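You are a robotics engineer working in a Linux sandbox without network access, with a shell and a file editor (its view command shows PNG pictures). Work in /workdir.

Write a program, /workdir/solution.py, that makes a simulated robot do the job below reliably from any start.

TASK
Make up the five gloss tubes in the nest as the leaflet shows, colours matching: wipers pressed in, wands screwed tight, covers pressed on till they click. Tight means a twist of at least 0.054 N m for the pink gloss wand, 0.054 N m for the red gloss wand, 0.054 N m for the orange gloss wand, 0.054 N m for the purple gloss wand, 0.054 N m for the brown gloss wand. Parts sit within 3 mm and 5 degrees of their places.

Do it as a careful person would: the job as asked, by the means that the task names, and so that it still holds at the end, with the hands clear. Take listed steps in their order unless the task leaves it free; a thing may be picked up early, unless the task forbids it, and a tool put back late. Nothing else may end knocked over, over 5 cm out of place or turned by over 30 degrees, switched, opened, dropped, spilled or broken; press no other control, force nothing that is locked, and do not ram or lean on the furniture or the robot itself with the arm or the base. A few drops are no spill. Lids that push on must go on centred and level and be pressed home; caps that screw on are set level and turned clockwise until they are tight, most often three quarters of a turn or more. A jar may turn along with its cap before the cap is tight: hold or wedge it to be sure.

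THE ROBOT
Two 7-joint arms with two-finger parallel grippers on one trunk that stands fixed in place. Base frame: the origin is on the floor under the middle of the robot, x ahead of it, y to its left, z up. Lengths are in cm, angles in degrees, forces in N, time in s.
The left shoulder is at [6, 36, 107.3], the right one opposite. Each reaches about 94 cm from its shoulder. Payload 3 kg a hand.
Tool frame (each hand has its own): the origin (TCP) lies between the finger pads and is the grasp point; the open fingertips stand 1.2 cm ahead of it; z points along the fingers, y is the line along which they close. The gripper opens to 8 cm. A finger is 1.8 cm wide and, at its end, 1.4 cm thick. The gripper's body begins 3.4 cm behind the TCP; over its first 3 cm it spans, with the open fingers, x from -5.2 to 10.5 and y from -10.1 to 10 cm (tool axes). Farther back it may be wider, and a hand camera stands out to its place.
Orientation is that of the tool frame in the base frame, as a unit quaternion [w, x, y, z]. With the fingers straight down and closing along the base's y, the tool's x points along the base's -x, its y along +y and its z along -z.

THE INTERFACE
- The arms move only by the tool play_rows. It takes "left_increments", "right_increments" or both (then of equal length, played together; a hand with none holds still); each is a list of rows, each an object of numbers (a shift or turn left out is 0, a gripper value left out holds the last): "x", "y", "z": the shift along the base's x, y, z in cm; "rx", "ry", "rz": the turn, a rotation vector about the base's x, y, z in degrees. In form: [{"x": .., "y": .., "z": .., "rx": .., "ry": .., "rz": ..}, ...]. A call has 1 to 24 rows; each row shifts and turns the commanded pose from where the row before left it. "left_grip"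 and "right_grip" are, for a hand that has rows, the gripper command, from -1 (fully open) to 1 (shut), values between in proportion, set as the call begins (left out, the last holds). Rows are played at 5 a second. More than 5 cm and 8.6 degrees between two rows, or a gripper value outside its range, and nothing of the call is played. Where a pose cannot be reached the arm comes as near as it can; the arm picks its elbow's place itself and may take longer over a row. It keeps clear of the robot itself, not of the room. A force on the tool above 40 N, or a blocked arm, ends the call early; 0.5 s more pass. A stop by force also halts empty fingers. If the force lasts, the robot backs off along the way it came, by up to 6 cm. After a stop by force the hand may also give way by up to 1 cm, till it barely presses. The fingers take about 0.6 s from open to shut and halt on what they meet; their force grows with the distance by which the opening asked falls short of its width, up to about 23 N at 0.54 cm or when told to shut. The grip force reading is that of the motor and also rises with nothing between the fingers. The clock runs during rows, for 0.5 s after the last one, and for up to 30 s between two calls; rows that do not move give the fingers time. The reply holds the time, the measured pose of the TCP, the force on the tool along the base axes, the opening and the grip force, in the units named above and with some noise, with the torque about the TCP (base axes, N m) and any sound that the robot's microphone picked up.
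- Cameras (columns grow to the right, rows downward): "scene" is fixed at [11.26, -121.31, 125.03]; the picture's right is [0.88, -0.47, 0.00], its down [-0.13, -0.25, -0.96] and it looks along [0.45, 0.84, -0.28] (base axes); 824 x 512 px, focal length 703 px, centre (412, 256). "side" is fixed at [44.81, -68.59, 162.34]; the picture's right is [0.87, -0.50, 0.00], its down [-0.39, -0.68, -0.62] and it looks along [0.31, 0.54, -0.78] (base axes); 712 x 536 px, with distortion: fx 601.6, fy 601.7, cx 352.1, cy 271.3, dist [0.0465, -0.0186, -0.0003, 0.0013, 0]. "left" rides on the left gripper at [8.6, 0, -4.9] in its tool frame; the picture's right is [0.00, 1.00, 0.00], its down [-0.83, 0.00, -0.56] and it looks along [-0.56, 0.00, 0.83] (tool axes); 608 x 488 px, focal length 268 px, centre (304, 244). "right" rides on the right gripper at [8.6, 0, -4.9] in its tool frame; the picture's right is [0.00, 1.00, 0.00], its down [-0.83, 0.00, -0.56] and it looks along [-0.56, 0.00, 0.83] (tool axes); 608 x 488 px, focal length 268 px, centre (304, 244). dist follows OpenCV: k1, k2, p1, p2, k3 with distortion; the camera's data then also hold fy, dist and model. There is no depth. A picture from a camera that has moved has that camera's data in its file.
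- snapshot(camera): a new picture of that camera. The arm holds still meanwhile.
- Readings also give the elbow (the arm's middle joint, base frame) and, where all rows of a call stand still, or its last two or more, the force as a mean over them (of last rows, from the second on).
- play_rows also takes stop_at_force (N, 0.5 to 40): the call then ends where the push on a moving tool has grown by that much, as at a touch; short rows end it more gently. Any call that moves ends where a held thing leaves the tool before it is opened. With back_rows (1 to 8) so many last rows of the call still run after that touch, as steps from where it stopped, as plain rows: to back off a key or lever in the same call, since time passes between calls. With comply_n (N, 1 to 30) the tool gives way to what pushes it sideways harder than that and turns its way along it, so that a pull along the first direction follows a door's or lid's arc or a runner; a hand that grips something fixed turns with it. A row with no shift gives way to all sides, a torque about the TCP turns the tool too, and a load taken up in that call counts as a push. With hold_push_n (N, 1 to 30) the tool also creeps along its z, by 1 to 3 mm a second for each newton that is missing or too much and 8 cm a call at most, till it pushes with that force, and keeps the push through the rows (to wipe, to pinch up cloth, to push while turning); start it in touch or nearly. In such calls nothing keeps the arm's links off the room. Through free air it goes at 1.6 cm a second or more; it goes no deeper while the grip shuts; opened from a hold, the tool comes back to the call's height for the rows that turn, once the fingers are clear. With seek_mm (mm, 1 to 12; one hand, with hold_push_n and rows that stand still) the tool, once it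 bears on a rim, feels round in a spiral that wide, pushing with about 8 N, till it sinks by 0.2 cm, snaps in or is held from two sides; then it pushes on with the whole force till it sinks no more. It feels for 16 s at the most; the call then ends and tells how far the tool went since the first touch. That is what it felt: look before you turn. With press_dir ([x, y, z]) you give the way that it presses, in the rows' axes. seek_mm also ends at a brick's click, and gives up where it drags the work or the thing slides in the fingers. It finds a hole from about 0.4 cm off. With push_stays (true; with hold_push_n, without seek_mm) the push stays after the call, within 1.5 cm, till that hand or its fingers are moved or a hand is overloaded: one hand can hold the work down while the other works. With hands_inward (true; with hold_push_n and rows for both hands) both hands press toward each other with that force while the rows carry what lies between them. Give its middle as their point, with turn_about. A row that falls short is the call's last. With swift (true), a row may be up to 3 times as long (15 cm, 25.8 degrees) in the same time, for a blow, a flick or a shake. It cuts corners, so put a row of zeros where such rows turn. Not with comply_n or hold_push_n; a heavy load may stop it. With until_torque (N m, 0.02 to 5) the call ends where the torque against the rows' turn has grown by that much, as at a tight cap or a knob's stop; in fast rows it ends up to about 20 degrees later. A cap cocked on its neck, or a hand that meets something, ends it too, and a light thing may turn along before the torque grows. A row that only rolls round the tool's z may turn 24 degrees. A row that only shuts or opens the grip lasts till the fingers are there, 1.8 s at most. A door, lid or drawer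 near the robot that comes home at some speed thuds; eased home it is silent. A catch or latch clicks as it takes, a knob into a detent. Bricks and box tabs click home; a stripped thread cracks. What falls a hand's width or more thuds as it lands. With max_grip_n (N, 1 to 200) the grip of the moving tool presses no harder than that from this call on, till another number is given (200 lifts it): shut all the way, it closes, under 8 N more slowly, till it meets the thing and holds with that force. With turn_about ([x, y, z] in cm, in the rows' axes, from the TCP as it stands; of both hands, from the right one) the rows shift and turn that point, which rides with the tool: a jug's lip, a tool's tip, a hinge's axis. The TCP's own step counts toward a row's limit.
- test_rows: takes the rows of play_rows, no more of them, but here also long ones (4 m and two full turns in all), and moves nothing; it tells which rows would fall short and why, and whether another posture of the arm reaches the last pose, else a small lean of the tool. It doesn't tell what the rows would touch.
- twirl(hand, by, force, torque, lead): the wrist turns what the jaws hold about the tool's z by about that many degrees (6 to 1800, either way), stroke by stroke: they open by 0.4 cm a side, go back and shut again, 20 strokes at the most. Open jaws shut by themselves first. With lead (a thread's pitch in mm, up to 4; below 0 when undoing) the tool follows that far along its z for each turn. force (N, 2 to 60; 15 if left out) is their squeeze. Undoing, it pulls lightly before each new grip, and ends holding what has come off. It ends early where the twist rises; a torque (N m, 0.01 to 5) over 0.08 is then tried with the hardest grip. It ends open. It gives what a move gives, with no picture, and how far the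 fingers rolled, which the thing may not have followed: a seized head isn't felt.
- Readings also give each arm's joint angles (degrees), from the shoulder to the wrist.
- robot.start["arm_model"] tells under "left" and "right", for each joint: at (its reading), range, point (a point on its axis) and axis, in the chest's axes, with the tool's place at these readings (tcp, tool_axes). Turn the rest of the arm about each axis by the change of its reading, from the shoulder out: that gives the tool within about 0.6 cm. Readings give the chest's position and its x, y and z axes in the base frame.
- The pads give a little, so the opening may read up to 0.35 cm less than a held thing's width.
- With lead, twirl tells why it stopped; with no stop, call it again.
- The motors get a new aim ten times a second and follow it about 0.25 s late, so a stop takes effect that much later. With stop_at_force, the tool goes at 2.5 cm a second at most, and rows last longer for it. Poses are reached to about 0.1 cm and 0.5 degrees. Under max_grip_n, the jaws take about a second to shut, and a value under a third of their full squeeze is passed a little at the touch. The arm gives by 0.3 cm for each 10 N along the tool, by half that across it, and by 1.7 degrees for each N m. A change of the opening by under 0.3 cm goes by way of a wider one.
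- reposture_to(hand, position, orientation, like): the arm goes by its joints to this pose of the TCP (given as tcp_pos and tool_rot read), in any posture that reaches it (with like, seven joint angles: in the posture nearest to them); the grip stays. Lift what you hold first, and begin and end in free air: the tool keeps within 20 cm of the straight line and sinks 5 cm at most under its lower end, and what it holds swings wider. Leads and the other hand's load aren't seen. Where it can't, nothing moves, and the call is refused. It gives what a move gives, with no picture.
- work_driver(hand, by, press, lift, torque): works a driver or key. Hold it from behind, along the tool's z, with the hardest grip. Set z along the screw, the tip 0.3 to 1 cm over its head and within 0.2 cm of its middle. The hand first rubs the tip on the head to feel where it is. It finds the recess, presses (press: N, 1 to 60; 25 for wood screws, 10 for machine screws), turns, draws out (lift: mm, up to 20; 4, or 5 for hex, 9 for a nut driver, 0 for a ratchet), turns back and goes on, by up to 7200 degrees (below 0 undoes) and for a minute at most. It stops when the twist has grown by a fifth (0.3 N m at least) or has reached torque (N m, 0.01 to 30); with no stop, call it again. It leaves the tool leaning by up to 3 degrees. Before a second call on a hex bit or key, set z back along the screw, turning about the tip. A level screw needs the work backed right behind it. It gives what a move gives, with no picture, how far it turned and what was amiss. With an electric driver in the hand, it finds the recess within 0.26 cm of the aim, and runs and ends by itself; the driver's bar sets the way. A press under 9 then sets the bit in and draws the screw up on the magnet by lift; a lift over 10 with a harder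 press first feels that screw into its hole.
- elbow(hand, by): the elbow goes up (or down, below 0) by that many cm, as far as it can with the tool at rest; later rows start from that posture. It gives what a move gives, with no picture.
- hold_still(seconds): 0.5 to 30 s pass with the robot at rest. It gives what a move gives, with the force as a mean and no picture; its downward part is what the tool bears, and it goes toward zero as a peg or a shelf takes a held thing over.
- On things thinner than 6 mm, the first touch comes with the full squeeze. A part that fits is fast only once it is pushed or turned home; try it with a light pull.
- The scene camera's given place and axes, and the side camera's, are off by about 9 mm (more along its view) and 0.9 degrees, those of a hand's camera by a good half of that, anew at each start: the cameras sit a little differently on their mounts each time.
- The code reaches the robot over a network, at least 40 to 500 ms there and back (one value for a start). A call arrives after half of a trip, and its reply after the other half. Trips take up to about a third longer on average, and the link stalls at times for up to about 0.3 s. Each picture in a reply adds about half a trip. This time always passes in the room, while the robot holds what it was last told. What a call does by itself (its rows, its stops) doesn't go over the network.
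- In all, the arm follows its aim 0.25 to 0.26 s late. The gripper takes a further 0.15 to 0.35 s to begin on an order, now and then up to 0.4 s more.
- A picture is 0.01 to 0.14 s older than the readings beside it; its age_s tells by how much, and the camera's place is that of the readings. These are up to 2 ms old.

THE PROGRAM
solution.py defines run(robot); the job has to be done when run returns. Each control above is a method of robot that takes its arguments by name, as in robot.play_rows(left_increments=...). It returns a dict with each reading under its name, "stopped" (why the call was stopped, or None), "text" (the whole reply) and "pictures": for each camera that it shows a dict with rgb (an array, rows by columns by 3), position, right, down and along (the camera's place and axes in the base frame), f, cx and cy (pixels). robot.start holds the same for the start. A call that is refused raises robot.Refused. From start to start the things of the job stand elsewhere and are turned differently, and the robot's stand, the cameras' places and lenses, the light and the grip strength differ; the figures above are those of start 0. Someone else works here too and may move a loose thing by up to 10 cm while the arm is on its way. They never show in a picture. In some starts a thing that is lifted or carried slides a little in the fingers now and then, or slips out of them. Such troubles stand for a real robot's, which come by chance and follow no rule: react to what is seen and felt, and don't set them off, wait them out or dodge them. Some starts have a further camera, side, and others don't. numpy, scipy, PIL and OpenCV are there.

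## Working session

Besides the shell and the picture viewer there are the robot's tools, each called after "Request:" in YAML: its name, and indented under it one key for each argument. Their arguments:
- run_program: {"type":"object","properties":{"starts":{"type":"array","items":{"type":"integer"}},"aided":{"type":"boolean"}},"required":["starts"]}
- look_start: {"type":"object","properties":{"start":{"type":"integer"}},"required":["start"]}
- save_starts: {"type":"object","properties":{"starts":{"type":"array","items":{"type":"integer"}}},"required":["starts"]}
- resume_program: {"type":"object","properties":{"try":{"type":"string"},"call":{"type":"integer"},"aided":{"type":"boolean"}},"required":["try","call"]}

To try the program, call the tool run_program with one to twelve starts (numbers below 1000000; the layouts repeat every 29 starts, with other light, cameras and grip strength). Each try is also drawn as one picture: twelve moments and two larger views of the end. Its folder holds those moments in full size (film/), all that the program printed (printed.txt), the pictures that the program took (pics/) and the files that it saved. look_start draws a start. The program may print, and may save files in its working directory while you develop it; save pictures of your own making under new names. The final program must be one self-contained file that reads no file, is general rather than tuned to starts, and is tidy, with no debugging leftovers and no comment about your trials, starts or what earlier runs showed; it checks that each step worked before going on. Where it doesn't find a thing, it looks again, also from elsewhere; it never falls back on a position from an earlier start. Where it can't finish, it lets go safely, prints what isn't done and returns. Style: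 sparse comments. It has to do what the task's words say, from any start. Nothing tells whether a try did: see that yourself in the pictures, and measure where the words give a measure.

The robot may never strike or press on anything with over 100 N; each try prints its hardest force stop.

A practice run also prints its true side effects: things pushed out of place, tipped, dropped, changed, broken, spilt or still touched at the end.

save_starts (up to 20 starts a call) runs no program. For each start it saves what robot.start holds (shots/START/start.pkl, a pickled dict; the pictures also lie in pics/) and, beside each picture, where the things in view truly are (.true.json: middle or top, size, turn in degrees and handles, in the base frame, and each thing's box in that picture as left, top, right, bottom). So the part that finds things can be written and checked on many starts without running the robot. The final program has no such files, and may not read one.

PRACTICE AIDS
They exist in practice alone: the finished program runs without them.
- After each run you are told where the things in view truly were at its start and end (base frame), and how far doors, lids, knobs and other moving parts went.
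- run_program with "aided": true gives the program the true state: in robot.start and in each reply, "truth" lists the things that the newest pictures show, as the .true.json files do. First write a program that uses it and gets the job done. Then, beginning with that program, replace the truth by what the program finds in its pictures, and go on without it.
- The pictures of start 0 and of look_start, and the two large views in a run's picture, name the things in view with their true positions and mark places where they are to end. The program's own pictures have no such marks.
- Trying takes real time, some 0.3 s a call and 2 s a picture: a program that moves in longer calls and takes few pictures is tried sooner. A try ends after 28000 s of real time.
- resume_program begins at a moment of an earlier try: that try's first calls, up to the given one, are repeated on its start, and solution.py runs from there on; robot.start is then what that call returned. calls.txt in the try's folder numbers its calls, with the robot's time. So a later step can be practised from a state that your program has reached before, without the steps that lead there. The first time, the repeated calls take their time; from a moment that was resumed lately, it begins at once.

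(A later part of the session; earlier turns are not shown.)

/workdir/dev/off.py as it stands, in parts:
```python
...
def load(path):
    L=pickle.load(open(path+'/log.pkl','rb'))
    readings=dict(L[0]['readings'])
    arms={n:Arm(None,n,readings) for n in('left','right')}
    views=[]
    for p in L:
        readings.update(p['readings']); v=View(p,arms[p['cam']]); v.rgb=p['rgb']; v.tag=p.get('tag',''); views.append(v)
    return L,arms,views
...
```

```bash
cd /workdir; cat src/20_arm.py src/50_plan.py
```

```text
# ---------------------------------------------------------------- pictures

class View:
    """A hand camera's picture; mount is the correction to the camera's stated place."""

    def __init__(self, picture, arm):
        self.arm, self.tool, self.opening = arm, arm.pose, arm.opening
        self.light = (picture["rgb"].astype(np.float32) / 255) ** 2.2
        self.size = np.array(self.light.shape[1::-1])
        self.focal = picture["f"]
        self.centre = np.array([picture["cx"], picture["cy"]]) - 0.5
        self.stated_eye = np.array(picture["position"], float)
        self.stated_axes = np.array([picture[k] for k in ("right", "down", "along")], float).T
        self.latest = {}
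        self.set_mount(arm.mount)

    def set_mount(self, mount):
        self.eye = self.stated_eye + self.stated_axes @ mount[:3]
        self.axes = self.stated_axes @ turn_matrix(mount[3:])

    def from_hand(self):
        """The same picture, with the tool's frame as the world."""
        view = copy.copy(self)
        view.eye, view.axes, view.tool = self.tool.into(self.eye), self.tool.axes.T @ self.axes, ORIGIN
        return view

    def project(self, points):
        local = (points - self.eye) @ self.axes
        return local[..., :2] / np.maximum(local[..., 2:], 0.3) * self.focal + self.centre

    def shows(self, points, blockers=(), margin=3):
        pixels = self.project(points)
        seen = ((pixels > margin) & (pixels < self.size - 1 - margin)).all(-1)
        seen &= (points - self.eye) @ self.axes[:, 2] > 2
        for box in finger_boxes(self.tool, self.opening, 0.12) + list(blockers):
            seen[seen] = ~box.hides(self.eye, points[seen])
        return seen

    def sample(self, pixels, image=None):
        grid = np.atleast_3d(pixels[None] if pixels.ndim == 2 else pixels).astype(np.float32)
        image = self.light if image is None else image
        values = cv2.remap(image, grid, None, cv2.INTER_LINEAR, borderMode=cv2.BORDER_REPLICATE)
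        return values[0] if pixels.ndim == 2 else values

    def profiles(self, pixels, normals, reach, image=None):
        """The values along each normal, with their offsets in pixels."""
        offsets = np.arange(-reach - 2, reach + 2.01, 0.25)
        return offsets, self.sample(pixels[:, None] + offsets[:, None] * normals[:, None], image)

    def hsv(self):
        balanced = cv2.GaussianBlur(self.light, (3, 3), 0.6) / self.arm.white + 0.004
        return cv2.cvtColor(balanced.astype(np.float32), cv2.COLOR_RGB2HSV)

    def hsv_at(self, points):
        columns, rows = np.clip(np.round(self.project(points)), 0, self.size - 1).astype(int).T
        return self.hsv[rows, columns].T

    def mask(self, shade):
        return tint(cv2.split(self.hsv), shade)

    def silhouette(self, part):
        """An image that falls by 1 or more across the part's outline."""
        if str(part) not in self.latest:
            if part.kind is WIPER:
                image = 3 * np.log(self.hsv[..., 2] * (1 - self.hsv[..., 1]) + 0.05)
            else:
                image = self.mask(COLOURS[part.colour])
            if part.kind is COVER:
                image = cv2.morphologyEx(np.maximum(image, self.mask(GOLD)), cv2.MORPH_CLOSE, np.ones((3, 3)))
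            self.latest = {str(part): image}
        return self.latest[str(part)]


def tint(hsv, shade):
    """How much the colours look like the shade, from 0 to 1."""
    middle, spread, least = shade
    return ramp(np.abs(wrap(hsv[0] - middle)) / spread, 1.3, 0.8) * ramp(hsv[1] - least, -0.1, 0.1)


def slope(profiles):
    return ndimage.gaussian_filter1d(profiles, 2.4, axis=1, order=1, mode="nearest") * 4


def peaks(offsets, strength, preference=1.0):
    """Offset and height of the best local maximum in each row."""
    crest = np.zeros(strength.shape, bool)
    crest[:, 8:-8] = ((strength >= np.roll(strength, 1, 1)) & (strength > np.roll(strength, -1, 1)))[:, 8:-8]
    rows = np.arange(len(strength))
    best = np.clip(np.argmax(strength * crest * preference, 1), 1, len(offsets) - 2)
    before, at, after = (strength[rows, best + k] for k in (-1, 0, 1))
    fine = np.clip((before - after) / (2 * (before - 2 * at + after) - 1e-12), -1, 1)
    return offsets[best] + 0.25 * fine, at * crest[rows, best], best


# ---------------------------------------------------------------- the arms
# A tool's pose has z from the fingertips to the wrist and the camera on its -x side.

HAND = [((-2.0, -10.2, 3.4), (2.0, 10.2, 11)), ((-3.3, -4, 7), (3.3, 4, 11)), ((2, -1.6, 4.5), (5.3, 1.6, 8.5)),
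        ((-10.5, -1.6, 4.4), (-6.5, 1.6, 8.2)), ((-6.5, -1, 6), (-2, 1, 9))]
CAMERA = (-8.6, 0, 4.9)
WRIST = ((-6, -9, 11), (6, 9, 27))
STILL = [np.zeros(6)]
JAW_GAP, WIDEST = 0.9, 8.0
THREAD_LEAD_MM = 2.8


class Setback(Exception):
    """A step did not work; it may be tried again."""


def finger_boxes(tool, opening, grow=0.0):
    boxes = []
    for side in (-1, 1):
        for half, inner, outer, low, high in ((0.9, 0.0, 1.45, -1.2, 1.2), (1.05, 0.6, 2.6, 1.2, 3.8)):
            boxes.append(Box(tool, (-half - grow, side * (opening / 2 + inner - grow), low - grow),
                             (half + grow, side * (opening / 2 + outer + grow), high + grow)))
    return boxes


@functools.lru_cache(maxsize=None)
def hand_skin(opening):
    """Points on the hand in its own frame, and the room to leave around each."""
    groups = [(box.skin(0.5), 0.1) for box in finger_boxes(ORIGIN, opening)]
    groups += [(Box(ORIGIN, *shape).skin(1.1), 0.6) for shape in HAND] + [(Box(ORIGIN, *WRIST).skin(3), 1.5)]
    return np.concatenate([skin for skin, _ in groups]), np.concatenate([[room] * len(skin) for skin, room in groups])


def crowding(tool, opening, obstacles, most_room=math.inf):
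    """Zero for a hand in the open, infinite for one that would touch."""
    skin, room = hand_skin(opening)
    points, room, total = tool.out(skin), np.minimum(room, most_room), 0.0
    for box in obstacles:
        near = np.flatnonzero(np.abs(points[:, 2] - box.pose.pos[2]) < np.abs(box.pose.axes[2]) @ box.half + 2.7)
        if len(near) and box.distance(tool.pos) < 32:
            gap = (box.distance(points[near]) - room[near]).min()
            if gap < 0:
                return math.inf
            total += max(0.0, 1.2 - gap) ** 2
    return total


class Arm:
    def __init__(self, robot, name, readings):
        self.robot, self.name, self.readings = robot, name, readings
        self.side = 1 if name == "left" else -1
        self.shoulder = np.add(readings["chest position"], readings["arm_model"][name]["point"][0])
        self.rest = Pose(self.shoulder + (32, 14 * self.side, 3), -20 * self.side)
        self.posture = list(readings[name + "_joint angles"])
        self.mount, self.white = np.zeros(6), np.ones(3)
        self.load = self.held = self.pinch = None
        self.heard, self.barred = "", []
        self.aim, self.aim_axes, self.samples = self.pose.pos, self.axes, 1

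    def call(self, control, **arguments):
        try:
            reply = getattr(self.robot, control)(**arguments)
        except self.robot.Refused as refusal:
            raise Setback(f"{control} was refused: {refusal}") from refusal
        self.readings.update(reply)
        self.heard += " ".join(line for line in reply["text"].splitlines() if line.startswith("heard"))
        return reply

    @property
    def opening(self):
        return self.readings[self.name + "_opening"]

    @property
    def axes(self):
        w, x, y, z = self.readings[self.name + "_tool_rot"]
        return Rotation.from_quat([x, y, z, w]).as_matrix() @ FINGERS_DOWN

    @property
    def pose(self):
        axes = self.axes
        return Pose(self.readings[self.name + "_tcp_pos"], math.degrees(math.atan2(-axes[0, 1], axes[1, 1])),
                    math.degrees(math.atan2(-axes[2, 0], axes[2, 2])))

    def easy_yaw(self, pose):
        """The yaw that would put the last joint in the middle of its range."""
        dx, dy, _ = pose.out(10 * UP) - self.shoulder
        return math.degrees(math.atan2(dy, dx)) - 45 * self.side

    def strain(self, pose, rise=0.0):
        """Zero for an easy pose, infinite for one out of reach; the worst on the way up by rise."""
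        (x, y, low), (ax, ay, az) = (pose.out(20.7 * UP) - self.shoulder).tolist(), pose.axes[:, 2].tolist()
        twist, worst = abs(wrap(pose.yaw - self.easy_yaw(pose))), 0.0
        beside_other_arm = math.hypot(x, y + 2 * self.shoulder[1]) < 19
        for z in (low, low + rise / 2, low + rise):
            reach, along = math.hypot(x, y, z), x * ax + y * ay + z * az
            stretch = math.hypot(along, math.sqrt(abs(reach ** 2 - along ** 2)) - 8.8)
            if not 24 < stretch < 70.6 or twist > 152 or beside_other_arm:
                return math.inf
            worst = max(worst, (max(stretch - 65, 0) / 4) ** 2 + max(34 - stretch, 0) / 10 + 10 * max(-along / reach - 0.8, 0))
        return worst + twist / 500 + max(twist - 115, 0) / 37

    def is_barred(self, pose):
        """Whether the pose is like one that has proved out of reach."""
        return any(np.linalg.norm(pose.out(10 * UP) - bad.out(10 * UP)) < 1.5 and abs(wrap(pose.yaw - bad.yaw)) < 40
                   for bad in self.barred)

    def between(self, start, goal, step=4.0, turn=8.0):
        """Poses up to the goal, turning the way round that the wrist can follow."""
        first, last = (np.r_[pose.pos, self.easy_yaw(pose) + wrap(pose.yaw - self.easy_yaw(pose)), pose.lean]
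                       for pose in (start, goal))
        way = last - first
        count = max(1, math.ceil(np.linalg.norm(way[:3]) / step), math.ceil(np.linalg.norm(way[3:]) / turn))
        return [Pose(values[:3], *values[3:]) for values in np.linspace(first, last, count + 1)[1:]]

    def rows_through(self, poses, step=4.0, turn=8.0):
        rows, pos, axes = [], self.aim, self.aim_axes
        for start, goal in zip([self.pose, *poses], poses):
            for pose in self.between(start, goal, step, turn):
                swing = turn_between(axes, pose.axes)
                swing *= min(1.0, 1.06 * turn / (np.linalg.norm(swing) + 1e-9))
                rows.append(np.r_[pose.pos - pos, swing])
                pos, axes = pose.pos, turn_matrix(swing) @ axes
        return rows

    def increments(self, rows):
        return {self.name + "_increments": [dict(zip(("x", "y", "z", "rx", "ry", "rz"), row.tolist())) for row in rows]}

    def track(self, rows=None):
        """Estimates the commanded pose, about which the measured one scatters; without rows, from scratch."""
        for row in rows or []:
            self.aim, self.aim_axes = self.aim + row[:3], turn_matrix(row[3:]) @ self.aim_axes
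        miss, swing = self.pose.pos - self.aim, turn_between(self.aim_axes, self.axes)
        if rows is None or np.linalg.norm(miss) > 0.45 or np.linalg.norm(swing) > 2:
            self.samples = 0
        if not self.samples or np.any(rows):
            self.samples = min(self.samples + 1, 5)
            self.aim, self.aim_axes = self.aim + miss / self.samples, turn_matrix(swing / self.samples) @ self.aim_axes

    def can_follow(self, poses):
        for scale in itertools.count(1):
            rows = self.rows_through(poses, 4.0 * scale, 8.0 * scale)
            if len(rows) <= 24:
                return "fall short" not in self.call("test_rows", **self.increments(rows))["text"]

    def play(self, rows, width=None, **options):
        """Plays the rows; tells whether they ran to their end."""
        if width is not None:
            options[self.name + "_grip"] = float(1 - 2 * min(width, WIDEST) / WIDEST)
        for first in range(0, len(rows), 24):
            batch = rows[first:first + 24]
            stopped = self.call("play_rows", **self.increments(batch), **options)["stopped"]
            self.track(None if stopped else batch)
            if self.load and self.opening < 0.3:
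                self.load.pose, self.load = None, None
                raise Setback("it slipped out of the fingers")
            if stopped:
                return False
        return True

    def move(self, *poses, step=4.0, **options):
        if not self.play(self.rows_through(poses, step) + STILL * 2, **options):
            raise Setback(f"the {self.name} arm was stopped: {self.readings['stopped']}")
        if np.linalg.norm(self.pose.pos - poses[-1].pos) > 1.0:
            raise Setback(f"the {self.name} arm fell short")

    def settle(self, goal, point):
        """Takes up the pose anew until the arm's scatter leaves this point of the tool where it should be."""
        for attempt in range(10):
            if np.linalg.norm((self.pose.out(point) - goal.out(point)) * (1, 1, 0.5)) < 0.06 + 0.005 * attempt:
                break
            self.move(goal.shifted((0.1, 0.1, 0.2)), goal)

    def feel(self, goal, force, step):
        """Goes toward the goal until a touch; tells whether there was one."""
        return not self.play(self.rows_through([goal], step) + STILL, stop_at_force=force)

    def twirl(self, by):
        self.call("twirl", hand=self.name, by=by, force=15, torque=0.08, lead=math.copysign(THREAD_LEAD_MM, by))
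        self.track()

    def twist(self):
        """The torque about the vertical, as a mean."""
        readings = [self.call("hold_still", seconds=0.5)[self.name + "_torque"][2] for _ in range(3)]
        return float(np.mean(readings))

    def reposture(self):
        x, y, z, w = Rotation.from_matrix(self.rest.axes @ FINGERS_DOWN).as_quat().tolist()
        with suppress(Setback):
            self.call("reposture_to", hand=self.name, position=self.rest.pos.tolist(), orientation=[w, x, y, z], like=self.posture)
            self.track()

    def jaws(self, width, force=200):
        self.play(STILL * 6, width, max_grip_n=force)

    def grasp(self, force):
        """Shuts softly, so that thin rims do not bite into the pads, and then squeezes."""
        self.jaws(0, 7)
        self.jaws(None, force)

    def look(self):
        return View(self.call("snapshot", camera=self.name)["pictures"][self.name], self)


# ---------------------------------------------------------------- choosing grasps

@dataclass
class Plan:
    cost: float
    arm: Arm
    held: Pose  # the part in the tool's frame
    source: Pose  # the part's poses, written with the tool's yaw
    target: Pose
    opening: float
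    pinch: tuple = None  # with one, the poses are those that the jaws take the part to have
    way: np.ndarray = None  # the level shift from the grasp to where the hand can rise

    @property
    def tools(self):
        return self.source.carrier(self.held), self.target.carrier(self.held)


def facings(kind, pose):
    """The same pose, written with each yaw at which the fingers can close on the part."""
    if not pose.plumb:
        return [pose, Pose(pose.pos, pose.yaw + 180, -pose.lean)]
    return [Pose(pose.pos, pose.yaw + turn, pose.lean) for turn in range(0, 360, kind.facets)]


def facing_like(kind, pose, yaw):
    return min(facings(kind, pose), key=lambda facing: abs(wrap(facing.yaw - yaw)))


def pinches(part, board):
    """Makeshift ways to take a lying part: the jaws' turn against it, and where along it they close."""
    kind, square = part.kind, wrap(board.yaw - part.pose.yaw, 90)
    turns = [0, 20, -20, 40, -40, 60, -60, 90, square, square - math.copysign(90, square)]
    spots = {TUBE: (kind.grip, 3.1, 1.2), WAND: (kind.grip,)}.get(kind)
    return [(turn, spot) for turn in sorted(turns, key=abs) if 70 < abs(part.pose.lean) < 110
            for spot in (spots if spots and abs(turn) < 65 else (kind.length / 2,))]


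def pinched(kind, pose, pinch):
    """The pose of a part that the jaws would hold in the usual way where they pinch this one."""
    turn, spot = pinch or (0, kind.grip)
    return Pose(Pose(pose.out(spot * UP), pose.yaw + turn, pose.lean).out(-kind.grip * UP), pose.yaw + turn, pose.lean)


def breadth(kind, pinch):
    """The room that the part takes between the jaws."""
    turn = math.radians(abs(pinch[0]) if pinch else 0)
    return min((kind.width + 1.8 * math.sin(turn)) / math.cos(turn), kind.width * math.cos(turn) + kind.length * math.sin(turn))


def upright_enough(kind, lean):
    """The lean at which a part is let go to stand; a wiper rights itself the rest of the way."""
    return max(abs(lean) - 65, 0) if kind is WIPER and abs(lean) < 100 else 0


def holds(kind, lean):
    """Ways to hold a part that leans so, with their costs: mid-pad, near a corner, or by the fingertips."""
    grip = kind.length - kind.grip if abs(lean) > 150 and kind is not WAND else kind.grip
    spots = [(0, 0, kind.pad)] + [(0.8, across, max(kind.pad + 0.1, 0.65)) for across in (0.4, -0.4)]
    if kind is not WIPER and lean % 180 == 0:
        spots += [(3 + abs(across), across, 1.25) for across in (0, 0.4, -0.4)]
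    for tool_lean in (0, 10, -10, 20, -20, 28, -28, 36, -36, 45, -45, 54):
        slant = wrap(lean - tool_lean)
        for cost, across, ahead in spots:
            yield cost, Pose(Pose((across, 0, -ahead), 0, slant).out(-grip * UP), 0, slant)


def way_out(part, tool, crowded, obstacles, shelter):
    """The cost and the level shift, square to the jaws, that take hand and part out from under the shelter."""
    corners = part.pose.out(part.kind.corners)
    on_top = part.middle[2] > shelter.pose.pos[2] + shelter.half[2]
    for heading in (0, 180):
        for distance in np.arange(0, 8, 0.7):
            shift = Pose((0, 0, 0), tool.yaw + heading).out((distance, 0, 0))
            cost = crowded(tool.shifted(shift), obstacles) + 2 * distance
            if cost == math.inf:
                break
            part_free = on_top or shelter.distance(corners + shift).min() > 0.2
            if part_free and crowded(tool.shifted(shift), [shelter]) < math.inf:
                return cost, shift
        if not distance:
            break
    return math.inf, None


def best_plan(arms, part, target, opening, at_source, at_target, ceiling):
    """The cheapest way to take the part to the target in one grasp, or None; at_... give a tool's crowding."""
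    kind = part.kind

    def options(arm, poses, held):
        found = []
        for pose in poses:
            tool = pose.carrier(held)
            if abs(tool.lean) < (47 if kind is WIPER else 62) and not arm.is_barred(tool):
                strain = arm.strain(tool, ceiling + kind.length + 1 - tool.pos[2])
                found.append((abs(tool.lean) / 12 + (tool.lean / 45) ** 4 + strain, pose))
        return sorted((option for option in found if option[0] < math.inf), key=lambda option: option[0])

    def cheapest(found, held, crowded):
        least, choice = math.inf, None
        for cost, pose in found:
            if cost < least:
                cost += crowded(pose.carrier(held))
                if cost < least:
                    least, choice = cost, pose
        return least, choice

    candidates = []
    sources, targets = facings(kind, part.pose), facings(kind, target)
    for arm, lean in itertools.product(arms, {source.lean for source in sources}):
        for cost, held in holds(kind, lean):
            picks = options(arm, [source for source in sources if source.lean == lean], held)
            places = picks and options(arm, targets, held)
            if places:
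                candidates.append((cost + picks[0][0] + places[0][0], cost, arm, held, picks, places))
    best = Plan(math.inf, None, None, None, None, opening)
    for bound, cost, arm, held, picks, places in sorted(candidates, key=lambda candidate: candidate[0]):
        if bound < best.cost and crowding(ORIGIN, opening, replace(part, pose=held).boxes()) < math.inf:
            pick_cost, source = cheapest(picks, held, at_source)
            place_cost, place = cheapest(places, held, at_target) if source else (math.inf, None)
            if cost + pick_cost + place_cost < best.cost:
                best = Plan(cost + pick_cost + place_cost, arm, held, source, place, opening)
    return best if best.arm else None
```

```bash
cd /workdir; cat src/60_cell.py; ls; ls tries 2>/dev/null | tail -12
```

```text
# ---------------------------------------------------------------- the work cell

SURVEY = [(-12, 14, 27, 0, 0), (-8, 36, 22, 0, 15), (2, 24, 19, 50, 0), (-2, 7, 15, 0, -15),
          (-2, 8, 22, -90, 10), (0, 40, 22, -90, 0), (-3, 30, 20, -170, 0), (0, 8, 17, -180, 22)]
PEEKS = [(7, 0, 0), (-5, 0, 0), (3, 7, 0), (3, -7, 0), (0, 7, 0), (0, -7, 0), (0, 0, 6), (14, 6, 0), (14, -6, 0), (-13, 0, 0)]
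SEEN, FOUND = 0.35, 0.5  # least agreement with the pictures, at an expected place and at a new one


class Cell:
    """What is where, and how to get about without touching it."""

    def __init__(self, robot):
        readings = dict(robot.start)
        self.arms = [Arm(robot, name, readings) for name in ("left", "right")]
        self.parts = [Part(kind, "white" if kind is WIPER else colour)
                      for kind in KINDS for colour in COLOURS]
        self.board = None
        self.surveys = 0

    def place(self, slot, height):
        return Pose(self.board.out(POCKETS[slot]) + height * UP, self.board.yaw)

    def others(self, *apart):
        loads = [arm.load for arm in self.arms]
        return [part for part in self.parts if part.pose and part not in apart and part not in loads]

    def column(self, slot):
        return [part for part in self.parts if slot is not None and part.slot == slot]

    def blockers(self, *apart):
        return furniture(self.board) + [part.boxes()[0] for part in self.others(*apart)]

    def obstacles(self, *apart):
        fixed = furniture(self.board) + [Box(self.board, *shape) for shape in PRESS + PEGS]
        return fixed + [box for part in self.others(*apart) for box in part.boxes()]

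    def taken(self):
        return [Box(self.board, *shape) for shape in PRESS] + [box for part in self.others() for box in part.boxes(0.2)]

    def ground(self, point):
        tops = [box.pose.pos[2] + box.half[2] for box in supports(self.board)
                if (np.abs(box.pose.into(point)[:2]) < box.half[:2]).all()]
        return max([top for top in tops if top < point[2]], default=self.board.pos[2] + BENCH[1][2])

    @property
    def ceiling(self):
        """The height above which nothing stands."""
        tops = [part.pose.out(part.kind.length * UP)[2] for part in self.others()]
        return max(tops + [self.board.pos[2] + 8.2]) + 1.2

    def flying(self, arm, pose):
        """The pose, raised as far as needed for hand and load to pass over everything."""
        lowest = pose.out(hand_skin(3.0)[0])[:, 2].min()
        if arm.load:
            kind = arm.load.kind
            lowest = min(lowest, pose.carrying(arm.held).out(kind.corners)[:, 2].min() - kind.slide + 0.4)
        return pose.raised(max(0.0, self.ceiling - lowest))

    def route(self, arm, goal):
        """Up, across and down to the goal; by way of the board's middle where the straight way is barred."""
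        start, obstacles = arm.pose, furniture(self.board) + [Box(self.board, *PRESS[1])]
        middle = self.board.out((-3, 10 * arm.side, 16))
        ways = [[start, goal], [start, Pose(middle, start.yaw), Pose(middle, goal.yaw), goal]]
        if max(abs(start.lean), abs(goal.lean)) > 25 and len(arm.between(start, goal, 100)) > 9:
            ways.reverse()
        for way, extra in itertools.product(ways, (0, 3, 7)):
            poses = [pose for a, b in zip(way, way[1:]) for pose in [a] + arm.between(a, b, 6, 12)]
            height = extra + max(self.flying(arm, pose.at_height(0)).pos[2] for pose in poses)
            poses, corners = ([pose.at_height(max(height, pose.pos[2])) for pose in group] for group in (poses, way))
            if all(crowding(pose, 3.0, obstacles) < math.inf for pose in poses[1:]) and arm.can_follow(corners + [goal]):
                return corners + [goal]
        return None

    def park(self, arm):
        if np.linalg.norm(arm.pose.pos - arm.rest.pos) > 2:
            route = self.route(arm, arm.rest)
            arm.move(*route or [self.flying(arm, arm.pose).raised(8)])
            if np.abs(np.subtract(arm.readings[arm.name + "_joint angles"], arm.posture))[[2, 4]].max() > 45 or not route:
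                arm.reposture()

    def make_room(self, arm):
        for other in self.arms:
            if other is not arm:
                self.park(other)

    def fly(self, arm, goal, width=None):
        """Takes the arm to a pose in free air; tells whether there was a way."""
        self.make_room(arm)
        route = arm.strain(goal) + crowding(goal, 3.0, furniture(self.board)) < math.inf and self.route(arm, goal)
        if route:
            arm.move(*route, width=width)
        return bool(route)

    def hover(self, arm, tool, width=None):
        if not self.fly(arm, self.flying(arm, tool), width):
            raise Setback(f"the {arm.name} arm has no way there")

    def rise(self, arm):
        arm.move(self.flying(arm, arm.pose), step=1.5)

    def survey(self):
        """Pictures of the whole bench, each time from other places."""
        shift = Pose((0, 0, 0), 137 * self.surveys).out((4, 0, 0)) * (self.surveys > 0)
        self.surveys += 1
        views = []
        for arm in self.arms:
            for x, y, z, yaw, lean in SURVEY:
                if self.fly(arm, Pose(self.board.out((x, y * arm.side, z)) + shift, self.board.yaw + yaw * arm.side, lean), 3.0):
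                    views.append(arm.look())
        return views

    def find_board(self):
        """Finds the board from high up, then measures it from nearby; gives the near pictures."""
        far = [arm.look() for arm in self.arms]
        for ahead in (42, 52, 62):
            for arm in reversed(self.arms):
                arm.move(arm.pose.at_height(112), Pose((ahead, 30 * arm.side, 112), 0, 10))
                far.append(arm.look())
            self.board = guess_board(far)
            if self.board:
                near = self.survey()
                self.board, share = calibrate(near, guess_board(far + near) or self.board, (3, 2, 1.2, 0.6, 0.25, 0.12, 0.08))
                if share > 0.75:
                    balance_white(near, self.board)
                    return near
                for arm in self.arms:
                    arm.mount = np.zeros(6)
        raise Setback("the board was not found")

    def missing(self, colour):
        return [part for part in self.parts if part.colour == colour and part.pose is None]

    def shown(self, part, views, least=SEEN):
        blockers = self.blockers(part)
        return agreement(part, best_views(views, part.middle, blockers, 5), blockers) > least

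    def likely_places(self):
        """Wipers on their pins, and for each slot the next part, as if it had fallen into its place."""
        for pin in self.board.out(WIPER_PINS):
            if all(np.linalg.norm(part.pose.pos - pin) > 1 for part in self.others()):
                yield Part(WIPER, "white", Pose(pin, self.board.yaw))
        for slot, colour in enumerate(COLOURS):
            column = self.column(slot)
            if len(column) < len(KINDS) and all(part.fast for part in column):
                kind = KINDS[len(column)]
                yield Part(kind, "white" if kind is WIPER else colour, self.place(slot, kind.seat), slot)

    def match(self, missing, lumps, views):
        fits = {part.kind: [explain(part, lump, views, self.blockers(), self.ground) for lump in lumps]
                for part in {part.kind: part for part in missing}.values()}
        scores = np.reshape([score for part in missing for score, _ in fits[part.kind]], (len(missing), len(lumps)))
        for row, column in zip(*linear_sum_assignment(-np.maximum(scores, FOUND))):
            if scores[row, column] > FOUND:
                missing[row].pose = fits[missing[row].kind][column][1].pose

    def identify(self, views):
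        """Gives a place to each part that has none, where the pictures show it."""
        for likely in list(self.likely_places()):
            part = next((part for part in self.missing(likely.colour) if part.kind is likely.kind), None)
            if part and self.shown(likely, views, (SEEN + FOUND) / 2):
                part.pose, part.slot = likely.pose, likely.slot
        for pieces in (lambda lump: [lump], ends):
            for colour in filter(self.missing, COLOURS):
                lumps = coloured_lumps(views, colour, self.board, self.taken())
                self.match(self.missing(colour), [piece for lump in lumps for piece in pieces(lump)], views)
        if self.missing("white"):
            labels = [Box(self.board.raised(1.0), *label) for label in BOARD_LABELS]
            self.match(self.missing("white"), white_specks(views, self.board, self.taken() + labels), views)

    def search(self):
        """Looks the bench over again, for lost parts and for moved ones."""
        for _ in range(2):
            views = self.survey()
            for part in self.others():
                if not part.fast and not self.shown(part, views):
                    part.pose = part.slot = None
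            self.identify(views)
            if all(part.pose for part in self.parts):
                break

    def look_over(self, arm, tool, point, width=None, all_round=False):
        """Pictures from above the point, or all round it, and from above the tool's pose, where the arm stays."""
        hover = self.flying(arm, tool)
        stands = [hover.shifted(shift) for shift in Pose((0, 0, 0), hover.yaw).out(PEEKS)]
        stands = [stand for stand in stands if not Box(self.board, *RACK_TOP).hides(stand.out(CAMERA), point)]
        stands.sort(key=lambda stand: np.linalg.norm((stand.out(CAMERA) - point)[:2]))
        views = []
        for stand in stands:
            fresh = all(np.linalg.norm(stand.pos - view.tool.pos) > 4 for view in views)
            if fresh and len(views) < (4 if all_round else 1) and self.fly(arm, stand, width):
                views.append(arm.look())
        self.hover(arm, tool, width)
        return views + [arm.look()]
dev
pics
runs
shots
solution.py
src
start0
trace.txt
view
```

```bash
cd /workdir; cat dev/tr.py dev/tail.py dev/force3_tail.py; W=230 python dev/tr.py 034_start139 'fell short|Stopped' 
```

```text
import sys,re
# usage: tr.py run [section regex] [occurrence] ; without regex: summary
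L=[l for l in open(f'/workdir/runs/{sys.argv[1]}/trace.txt').read().splitlines() if l]
def short(l):
    l=re.sub(r'stopped in row (\d+) \(\w+ hand\): the force on the tool changed by as much as was asked; the commanded pose[^;]*?(?= heard| inhand|$)',r'TOUCH\1',l)
    l=re.sub(r'stops so far: \d+, the hardest at \d+ N','',l).replace('play_ ','').replace('the commanded pose is now the measured one','').replace(', ',',')
    return re.sub(r' +',' ',l).replace('[ ','[').replace(' ]',']')[:int(__import__('os').environ.get('W',260))]
if len(sys.argv)==2:
    for l in L:
        if l[0] in '>!' or l.startswith('=measure'): print(short(l))
elif sys.argv[2].isdigit():
    n=0
    for l in L:
        m=re.match(r' +#(\d+)',l)
        if m: n=int(m[1])
        if int(sys.argv[2])<=n<=int(sys.argv[3]): print(short(l))
else:
    n=0;on=False
    for l in L:
        if l[0]=='>':
            on=bool(re.search(sys.argv[2],l)); n+=on
            if len(sys.argv)>3: on=on and str(n) in sys.argv[3:]
        if on and not re.search(r'play_ 2 \[\]',l): print(short(l))


# ======== development wrappers
import pickle as _pk, time as _time, traceback as _tb
np.set_printoptions(precision=2, suppress=True, linewidth=200)
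_LOG, _EV, _N, _CTX, _TRUTH, _OUT = [], [], [0], [''], {}, open('trace.txt', 'w')
def _say(*a):
    print(*a, file=_OUT); _OUT.flush()
_call = Arm.call
def _c(self, control, **k):
    _N[0] += 1
    r = _call(self, control, **k)
    _loads = [str(a.load) for a in _JOB[0].arms]
    for t in r.get('truth') or []:
        n = t['name'].replace(' gloss', '')
        if n != 'wiper':
            o = _TRUTH.get(n); _TRUTH[n] = t
            if o and n not in _loads and (np.abs(np.subtract(o['centre'], t['centre'])).max() > .25 or abs(o['tilt'] - t['tilt']) > 4):
                _say(f"!MOVED #{_N[0]} {n} {o['centre']} {o['tilt']} -> {t['centre']} {t['tilt']}")
    W = [t for t in r.get('truth') or [] if t['name'] == 'wiper']
    if W:
        t = min(W, key=lambda t: np.linalg.norm(self.pose.pos - t['centre']))
        _TRUTH.pop('white wiper', None)
        if self.load and np.linalg.norm(self.pose.pos - t['centre']) < 2.3: _TRUTH['white wiper'] = t
    if control == 'snapshot':
        p = dict(r['pictures'][k['camera']]); p['rgb'] = cv2.imencode('.png', p['rgb'])[1]
        j = _JOB[0]
        _LOG.append(dict(p, cam=k['camera'], tag=_CTX[0], n=_N[0], mount=self.mount.copy(), white=self.white.copy(),
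                         board=j.board and (j.board.pos, j.board.yaw),
                         held=self.load and (str(self.load), self.held.pos, self.held.lean),
                         parts=[(str(q), q.pose and (q.pose.pos, q.pose.yaw, q.pose.lean), q.slot) for q in j.parts],
                         readings={a: b for a, b in self.readings.items() if a not in ('pictures', 'text')}))
        _say(f'   #{_N[0]} pic {len(_LOG) - 1}')
    elif control == 'hold_still':
        _say(f'   #{_N[0]} still', self.readings[self.name + '_torque'])
    elif control == 'test_rows':
        if 'short' in r['text']: _say(f'   #{_N[0]} test', r['text'][:200])
    else:
        h = self.name; R = self.readings
        extra = [l for l in r['text'].split('\n') if not l.startswith(('left_', 'right_', 'chest', 'time')) and 'joints allow' not in l]
        opts = {a: b for a, b in k.items() if 'incr' not in a and a != 'hand'}
        inh = ''
        if self.load and str(self.load) in _TRUTH:
            t = _TRUTH[str(self.load)]; inh = f"inhand {self.pose.into(t['centre']) - self.held.out(UP * self.load.kind.length / 2)} tilt {t['tilt']}"
        _say(f"   #{_N[0]} t{R['time']} {h[0]} {control[:5]} {len(k.get(h + '_increments', []))} {list(opts.values())} {self.pose.pos} {self.pose.yaw:.1f} {self.pose.lean:.1f} F{R[h + '_force']} T{R[h + '_torque'][2]} o{self.opening}", *extra, inh)
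    return r
Arm.call = _c
_JOB = [None]
def _wrap(cls, name):
    f = getattr(cls, name)
    def g(self, *a, **k):
        _JOB[0] = self
        old = _CTX[0]; _CTX[0] = name + ' ' + ' '.join(str(x) for x in a if isinstance(x, (Part, int)))
        d = ''
        for x in a:
            if isinstance(x, Plan):
                s, t = x.source.carrier(x.held), x.target.carrier(x.held)
                d = f'{x.arm.name} skew {x.pinch and round(x.pinch[0])} cost {x.cost:.1f} from {s.pos} {s.yaw:.0f} {s.lean:.0f} to {t.pos} {t.yaw:.0f} {t.lean:.0f}'
        if name not in ('measure', 'choose', 'fasten'): _say(f'>{_CTX[0]} {d}')
        before = a[0].pose if name == 'measure' else None
        lost = [p for p in self.parts if not p.pose]
        try:
            r = f(self, *a, **k)
        except Setback as e:
            _say(f'!{_CTX[0]}: {e}'); raise
        finally:
            _CTX[0] = old
        if name == 'measure' and r:
            p = a[0]; t = _TRUTH.get(str(p))
            _say(f'=measure {p} {r} agree {agreement(p, a[1], self.blockers(p, *a[2:])):.2f} at {p.pose.pos} {p.pose.yaw:.1f} {p.pose.lean:.1f} moved {p.pose.pos - before.pos} {p.pose.yaw - before.yaw:.1f}', f"err {p.pose.out(UP * p.kind.length / 2) - t['centre']}" if t else '')
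        if name in ('press', 'screw', 'sight'): _say(f'={name} {np.round(np.float64(r), 2)}')
        if name == 'identify':
            for p in lost: _say('=', p, p.pose and f'{self.board.into(p.pose.pos)} {p.pose.yaw:.0f} {p.pose.lean:.0f}')
        return r
    setattr(cls, name, g)
for _n in 'work find_board survey identify search pick insert put_down press screw measure plan_stopover put_back inspect choose fasten'.split():
    if hasattr(Job, _n): _wrap(Job, _n)
_pih = pose_in_hand
def pose_in_hand(part, held, views):
    r = _pih(part, held, views)
    if r is not held: _say(f'!SLID {part} {held.into(r.pos)} {r.lean - held.lean:.1f}')
    return r
_run = run
def run(robot):
    try:
        _run(robot)
    except Exception:
        _tb.print_exc(file=_OUT); print(_tb.format_exc()[-200:])
    print('fast', ''.join(str(sum(p.fast for p in _JOB[0].column(s))) for s in range(5)), 'cpu', round(_time.process_time()))
    _OUT.flush(); _pk.dump(_LOG, open('log.pkl', 'wb'))
_RNG, _TODO, _DROP = [None], [], [False]
_ins = Job.insert
def _insert(self, part, slot, plan):
    key = next((t for t in _TODO if t[1:] == (part.kind.name, slot)), None)
    if key:
        _TODO.remove(key); _say(f'!FORCED {key}')
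        if key[0] == 'drop': _DROP[0] = True
        else:
            a, k, rng = plan.arm, part.kind, _RNG[0]; l = a.held.lean + rng.normal() * 6
            a.held = Pose(Pose(a.held.out(k.grip * UP) + a.pose.axes[2] * rng.uniform(.3, 1), 0, l).out(-k.grip * UP), 0, l)
    return _ins(self, part, slot, plan)
Job.insert = _insert
_play = Arm.play
def _p(self, rows, width=None, **o):
    if _DROP[0] and self.load and len(rows) > 4:
        _DROP[0] = False; k = int(_RNG[0].integers(0, len(rows) - 3)) * int(_RNG[0].random() < .6)
        if k: _play(self, rows[:k])
        self.load.pose, self.load = None, None
        _play(self, rows[k:k + 4] + STILL, 3.5)
        raise Setback('dropped on purpose')
    return _play(self, rows, width, **o)
Arm.play = _p
_run2 = run
def run(robot):
    rng = _RNG[0] = np.random.default_rng(int(abs(robot.start['left_tcp_pos'][0]) * 100))
    for k, n in _COUNTS:
        _TODO.extend(('drop', k, int(s)) for s in rng.choice(5, n, replace=False))
    _run2(robot)
_fa = Job.fit_all
Job.fit_all = lambda self, kind: _fa(self, kind) if KINDS.index(kind) <= _LAST else None
```

```bash
cd /workdir; W=250 python dev/tr.py 034_start139 335 380 | tail -45
```

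```text
 #336 t514.3 l 19 [] [67.54 1.92 93.26] -89.7 -0.2 F[-0.4,0.3,-0.3] T0.01 o1.98 inhand [-0.13 -0.04 0.02] tilt 0
 #337 pic 80
 #339 t516.6 l 6 [] [67.57 8.81 93.43] -89.8 0.1 F[0.1,0.7,-0.3] T0.01 o1.98 inhand [-0.14 0.03 0.05] tilt 0
 #340 pic 81
 #341 t521.6 l 19 [7] [67.53 8.98 84.88] -89.8 0.1 F[0.0,-0.3,-0.1] T-0.04 o1.98 inhand [-0.07 -0.03 -0.] tilt 0
 #342 t523.3 l 5 [7] [67.5 8.98 84.21] -90.3 0.2 F[0.7,-0.1,-0.7] T-0.02 o1.98 inhand [-0.07 -0. 0.07] tilt 0
 #343 t524.8 l 4 [] [67.58 8.93 84.19] -90.3 0.2 F[0.2,0.2,0.4] T0.0 o1.98 inhand [-0.12 0.02 -0.01] tilt 0
 #344 t527.6 l 11 [7] [67.56 8.88 83.79] -90.3 0.2 F[-1.4,-0.4,3.4] T-0.01 o1.98 inhand [-0.07 0.04 -0.01] tilt 0
 #345 t529.9 l 8 [7] [67.52 8.92 81.89] -89.8 -0.0 F[-0.2,-2.7,-0.3] T-0.03 o1.98 inhand [-0.13 -0.02 0.09] tilt 0
 #346 t532.0 l 8 [7] [67.55 8.91 81.53] -89.8 0.1 F[-2.9,-1.3,1.9] T0.02 o1.98 TOUCH7 inhand [-0.04 0.05 0.05] tilt 0
 #347 t534.1 l 6 [200,0.275] [67.64 8.96 81.55] -89.8 0.1 F[0.2,0.7,-0.7] T0.0 o2.83 
 #348 t536.0 l 6 [] [67.52 9.03 86.48] -89.8 0.1 F[-1.0,-0.2,0.5] T0.02 o2.83 
>press pink tube 8 
 #350 t537.9 l 5 [1.0] [67.57 9.07 86.51] -89.8 0.2 F[-1.1,0.6,0.1] T-0.03 o0.01 
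 #351 t539.8 l 6 [200,1.0] [67.56 9.07 86.51] -89.8 0.2 F[-0.4,0.3,-0.4] T0.0 o0.01 
 #352 t543.4 l 20 [8] [67.66 9.05 85.33] -89.8 0.2 F[-0.6,0.1,0.8] T0.03 o0.01 TOUCH15
 #353 t544.7 l 3 [] [67.53 9.09 86.5] -89.9 -0.2 F[0.2,0.5,0.1] T0.0 o0.01 
=press 0.01
>plan_stopover brown tube 4 
>pick brown tube left skew None cost 12.0 from [85.5 20.27 79.78] 0 -10 to [53.78 10.01 80.95] -0 -55
 #357 t550.3 l 16 [0.275] [85.55 20.25 92.49] 0.1 -9.9 F[0.1,-0.3,1.2] T0.01 o2.89 
 #358 pic 82
 #360 t552.8 l 7 [0.275] [85.61 27.26 86.83] 0.1 -10.1 F[-0.6,-1.0,-0.2] T0.02 o2.89 
 #361 pic 83
 #363 t555.3 l 7 [0.275] [80.42 20.27 86.46] 0.1 -10.1 F[-0.5,-0.3,-0.9] T-0.02 o2.89 
 #364 pic 84
 #366 t557.7 l 6 [0.275] [72.53 20.03 86.48] 0.1 -10.1 F[0.9,0.2,-0.3] T0.02 o2.89 
 #367 pic 85
 #369 t560.4 l 8 [0.275] [85.43 20.23 86.54] 0.2 -10.0 F[0.4,0.9,0.8] T-0.01 o2.89 
 #370 pic 86
=measure brown tube True agree 0.92 at [82.63 20.27 75.65] 0.2 44.4 moved [0.07 0.02 -0.07] -0.1 err [0.12 -0.02 -0.01]
 #371 t562.1 l 3 [] [85.5 20.29 86.57] 0.2 -10.0 F[-0.2,0.1,0.1] T0.0 o2.89 
 #372 t565.6 l 14 [5] [85.58 20.33 80.24] 0.2 -9.9 F[-0.2,0.7,1.0] T0.01 o2.89 
 #373 t567.1 l 4 [5] [85.55 20.3 79.69] 0.2 -10.0 F[0.0,0.0,0.2] T-0.01 o2.89 
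 #374 t570.1 l 6 [7,1.0] [85.53 20.33 79.66] 0.3 -10.7 F[0.6,0.4,0.4] T0.01 o2.02 
 #375 t572.0 l 6 [200] [85.53 20.32 79.66] 0.3 -10.7 F[-0.2,0.3,-1.0] T-0.02 o1.96 
 #376 t574.1 l 7 [] [85.54 20.28 80.88] 0.3 -10.7 F[0.6,-0.5,-1.2] T-0.02 o1.96 inhand [-0.11 0.02 0.11] tilt 44
 #377 t577.0 l 11 [] [85.58 20.29 93.21] 0.2 -10.0 F[0.0,-0.2,-0.1] T0.02 o1.96 inhand [-0.14 0.01 0.08] tilt 45
>put_down 
 #379 t580.1 l 11 [] [60.75 9.89 93.41] 0.3 -54.9 F[0.4,-0.2,-1.2] T0.01 o1.96 inhand [-0.06 0.01 0.06] tilt 0
 #380 pic 87
```

```bash
cd /workdir; W=330 python dev/tr.py 034_start139 380 400 | tail -45; tail -5 runs/034_start139/trace.txt | cut -c1-300; python - <<'E'
import pickle
L=pickle.load(open('/workdir/runs/034_start139/log.pkl','rb'))
for p in L[-3:]: print(p['n'],p['readings']['left_joint angles'],p['readings']['left_elbow'])
E
python - <<'E'
import pickle
s=pickle.load(open('/workdir/shots/0/start.pkl','rb'))
m=s['arm_model']['left']; print({k:m[k] for k in m if k in('range','at')})
E
```

```text
 #380 pic 87
 #382 t582.5 l 6 [] [53.72 10.11 93.42] 0.1 -55.2 F[0.2,0.2,-0.7] T-0.02 o1.96 inhand [-0.06 -0.01 0.04] tilt 1
 #383 pic 88
 #384 t588.5 l 24 [4] [53.58 10.07 83.86] 0.1 -55.2 F[0.0,0.4,-0.3] T0.0 o1.96 inhand [-0.12 0.03 0.06] tilt 1
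 #385 t589.4 l 4 [4] [53.58 10.08 83.86] 0.1 -55.2 F[0.4,0.1,-0.1] T0.0 o1.96 left hand out of reach,approached as far as the arm can: row 1 (row 1: joint 6 at its end (1 is at the shoulder); short by 0.5 cm and 0.0 degrees) inhand [-0.12 0.02 0.06] tilt 0
 #386 t592.1 l 24 [2.5] [53.64 10.3 83.16] 0.6 -55.2 F[-0.1,-1.0,-1.6] T0.03 o1.96 left hand out of reach,approached as far as the arm can: row 10 (row 10: joint 6 at its end (1 is at the shoulder); short by 0.3 cm and 1.0 degrees) inhand [-0.1 -0.01 0.03] tilt 0
 #387 t595.2 l 12 [2.5] [53.69 10.28 82.08] 1.0 -55.2 F[-0.4,0.9,0.3] T0.01 o1.96 inhand [-0.09 0.01 -0.02] tilt 1
!MOVED #388 brown tube [54.4,10.3,80.8] 1 -> [54.4,10.3,79.6] 0
 #388 t597.5 l 6 [200,0.275] [53.69 10.28 82.08] 1.0 -55.2 F[-0.8,0.5,-0.1] T0.02 o2.88 
 #389 t599.9 l 9 [] [53.67 10.31 91.8] 1.0 -55.2 F[0.5,-0.2,-0.9] T0.03 o2.88 
 #390 test left hand would fall short: row 9,10,11,12,13 (row 9: joint 5,6 at its end (1 is at the shoulder); short by 4.0 cm and 5.0 degrees; another posture of the arm reaches the last pose)
 #392 t604.4 l 16 [] [44.91 32.67 103.16] -10.9 -24.9 F[-0.3,-0.9,-0.2] T-0.05 o2.88 left hand out of reach,approached as far as the arm can: row 8 (row 8: joint 5,6 at its end (1 is at the shoulder); short by 1.0 cm and 2.0 degrees) 
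!choose 4 True: the left arm fell short
 #393 t605.7 l 3 [] [44.91 32.66 103.13] -10.7 -24.8 F[0.3,-0.4,-0.9] T0.01 o2.88 
 #394 t607.0 r 3 [] [38. -50.11 110.52] 20.1 0.1 F[0.3,-0.3,-0.4] T-0.03 o3.01 
>search 
>survey 
 #395 test left hand would fall short: row 2,3,4,5,6,7 (row 2: joint 5,6 at its end (1 is at the shoulder); short by 3.0 cm and 4.0 degrees; another posture of the arm reaches the last pose)
 #396 test left hand would fall short: row 2,3,4,5,6,7 (row 2: joint 5,6 at its end (1 is at the shoulder); short by 3.0 cm and 4.0 degrees; another posture of the arm reaches the last pose)
 #397 test left hand would fall short: row 2,3,4,5,6,7 (row 2: joint 5,6 at its end (1 is at the shoulder); short by 3.0 cm and 4.0 degrees; another posture of the arm reaches the last pose)
 #398 test left hand would fall short: row 2,3,4,5,6,7,8,9,12,13,14,15,16 (row 2: joint 5,6 at its end (1 is at the shoulder); short by 1.0 cm and 1.0 degrees; another posture of the arm reaches the
 #399 test left hand would fall short: row 2,3,4,5,6,7,8,9,12,13,14,15,16 (row 2: joint 5,6 at its end (1 is at the shoulder); short by 1.0 cm and 1.0 degrees; another posture of the arm reaches the
 #400 test left hand would fall short: row 2,3,4,5,6,7,8,9,12,13,14,15,16 (row 2: joint 5,6 at its end (1 is at the shoulder); short by 1.9 cm and 2.0 degrees; another posture of the arm reaches the
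   #452 test left hand would fall short: row 2, 3, 4, 5, 6 (row 2: joint 5, 6 at its end (1 is at the shoulder); short by 3.8 cm and 5.0 degrees; another posture of the arm reaches the last pose)
   #453 test left hand would fall short: row 2, 3, 4, 5, 6, 7, 8, 9, 10, 11, 12, 13, 14 (row 2: joint 5, 6 at its end (1 is at the shoulder); short by 4.9 cm and 4.0 degrees; another posture of the arm reaches the
   #454 test left hand would fall short: row 2, 3, 4, 5, 6, 7, 8, 9, 10, 11, 12, 13, 14 (row 2: joint 5, 6 at its end (1 is at the shoulder); short by 4.9 cm and 4.0 degrees; another posture of the arm reaches the
   #455 test left hand would fall short: row 2, 3, 4, 5, 6, 7, 8, 9, 10, 11, 12, 13, 14 (row 2: joint 5, 6 at its end (1 is at the shoulder); short by 5.8 cm and 5.0 degrees; another posture of the arm reaches the
   #456 t620.1 l play_ 4 [] [ 44.91  32.64 103.61] -10.8 -25.5 F[-0.5, 0.0, -0.2] T0.01 o2.88 left hand out of reach, approached as far as the arm can: row 1 (row 1: joint 5, 6 at its end (1 is at the shoulder); short by 3.7 cm and 0.0 degrees) 
370 [21.7, 59.7, -17.0, 60.4, 15.5, 52.1, 5.8] [36.1, 26.69, 116.35]
380 [88.2, 39.8, -54.9, 138.4, 22.2, -24.3, 29.0] [13.55, 12.37, 128.5]
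383 [101.9, 37.3, -59.4, 149.0, 29.9, -27.3, 27.3] [8.05, 12.41, 129.75]
{'at': [18.29, -4.17, 4.72, 121.6, 0.38, 62.55, 22.84], 'range': [[-164.0, 164.0], [-99.0, 99.0], [-164.0, 164.0], [6.0, 174.0], [-164.0, 164.0], [-33.0, 179.0], [-209.0, 119.0]]}
```

```bash
cd /workdir; W=200 python dev/tr.py 034_start126 | grep -v '^>survey\|^>identify\|^>press' | head -70
```

```text
>work 
>find_board 
>plan_stopover red tube 1 
!choose 1 False: no hand can get at it
>search 
>pick brown tube left skew None cost 0.5 from [43.37 7.18 79.87] 4 0 to [62.47 -6.03 81.57] 270 0
=measure brown tube True agree 0.91 at [43.4 7.16 74.97] 3.3 0.0 moved [0.03 -0.02 -0.01] -1.1 err [-0. -0.04 -0.03]
>insert brown tube 4 left skew None cost 0.5 from [43.37 7.18 79.87] 4 0 to [62.47 -6.03 81.57] 270 0
>pick purple tube right skew None cost 0.1 from [49.76 9.86 80.78] 58 0 to [62.47 -1.03 81.57] 90 0
=measure purple tube True agree 0.97 at [49.79 9.88 75.89] -30.9 0.0 moved [0.04 0.02 0.01] 1.1 err [-0.01 -0.02 -0.01]
!FORCED ('drop','tube',3)
>insert purple tube 3 right skew None cost 0.1 from [49.76 9.86 80.78] 58 0 to [62.47 -1.03 81.57] 90 0
!MOVED #172 purple tube [59.2,6.9,92.2] 0 -> [63.0,5.7,82.8] 0
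!insert purple tube 3: dropped on purpose
>search 
>pick orange tube left skew None cost 8.5 from [43.78 23.72 80.91] -3 20 to [62.47 3.17 82.61] 270 20
=measure orange tube True agree 0.95 at [43. 23.74 74.97] -2.2 0.0 moved [0.03 -0.02 -0.] 1.1 err [0. -0.06 -0.03]
!FORCED ('drop','tube',2)
>insert orange tube 2 left skew None cost 8.5 from [43.78 23.72 80.91] -3 20 to [62.47 3.17 82.61] 270 20
!MOVED #247 orange tube [43.0,23.7,94.7] 0 -> [-25.5,30.0,7.2] 113
!insert orange tube 2: dropped on purpose
!MOVED #248 orange tube [-25.5,30.0,7.2] 113 -> [-56.1,36.6,1.0] 90
>search 
>pick pink tube left skew None cost 0.1 from [60.4 40.55 79.87] 352 0 to [62.47 13.97 81.57] 270 0
=measure pink tube True agree 0.88 at [60.39 40.57 74.97] 81.1 0.0 moved [-0. 0.02 0.] -0.7 err [-0.01 -0.03 -0.03]
!FORCED ('drop','tube',0)
>insert pink tube 0 left skew None cost 0.1 from [60.4 40.55 79.87] 352 0 to [62.47 13.97 81.57] 270 0
!MOVED #375 pink tube [60.3,40.5,94.7] 0 -> [72.6,41.6,76.0] 90
!insert pink tube 0: dropped on purpose
>search 
>plan_stopover red tube 1 
>pick red tube left skew None cost 3.3 from [66.69 45.12 76.57] 86 0 to [48.48 6.98 77.65] 225 -1
=measure red tube True agree 0.92 at [66.39 40.64 75.96] 86.3 90.0 moved [0. 0.01 -0.02] 0.1 err [-0.07 0.03 -0.04]
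>put_down 
>pick red tube left skew None cost 12.9 from [48.07 6.57 77.6] 225 45 to [62.47 9.71 81.75] 270 -45
=measure red tube True agree 0.89 at [51.4 10.32 76.87] 225.1 90.7 moved [-0.26 0.16 0.01] 0.0 err [-0.01 -0.1 -0.08]
>insert red tube 1 left skew None cost 12.9 from [48.07 6.57 77.6] 225 45 to [62.47 9.71 81.75] 270 -45
>pick purple tube right skew None cost 0.1 from [62.92 5.7 84.04] 89 0 to [62.47 -1.03 81.57] 90 0
=measure purple tube True agree 0.92 at [62.94 5.68 79.12] -2.4 0.0 moved [0.03 -0.02 -0.02] -1.5 err [-0.06 -0.02 0.02]
>insert purple tube 3 right skew None cost 0.1 from [62.92 5.7 84.04] 89 0 to [62.47 -1.03 81.57] 90 0
!choose 2 True: it was not found
>search 
>plan_stopover pink tube 0 
>plan_stopover pink tube 0 
>plan_stopover pink tube 0 
>plan_stopover pink tube 0 
>plan_stopover pink tube 0 
>plan_stopover pink tube 0 
>plan_stopover pink tube 0 
>plan_stopover pink tube 0 
>plan_stopover pink tube 0 
>plan_stopover pink tube 0 
>plan_stopover pink tube 0 
>plan_stopover pink tube 0 
>plan_stopover pink tube 0 
>plan_stopover pink tube 0 
>plan_stopover pink tube 0 
>plan_stopover pink tube 0 
>plan_stopover pink tube 0 
>plan_stopover pink tube 0 
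>plan_stopover pink tube 0 
>plan_stopover pink tube 0 
>pick pink tube left skew 60 cost 4.3 from [74.07 41.82 76.6] 56 0 to [47.47 14.62 77.67] 240 0
=measure pink tube True agree 0.96 at [68.95 41.9 75.94] -4.5 89.7 moved [-0. 0.03 -0.07] -0.0 err [0.04 0.01 -0.04]
!MOVED #741 pink tube [72.6,41.6,76.0] 90 -> [71.9,40.9,76.0] 90
!pick pink tube: the left arm was stopped: stopped in row 4 (left hand): the held thing left the tool; 
>search 
!choose 2 True: it was not found
>search 
>plan_stopover pink tube 0 
```

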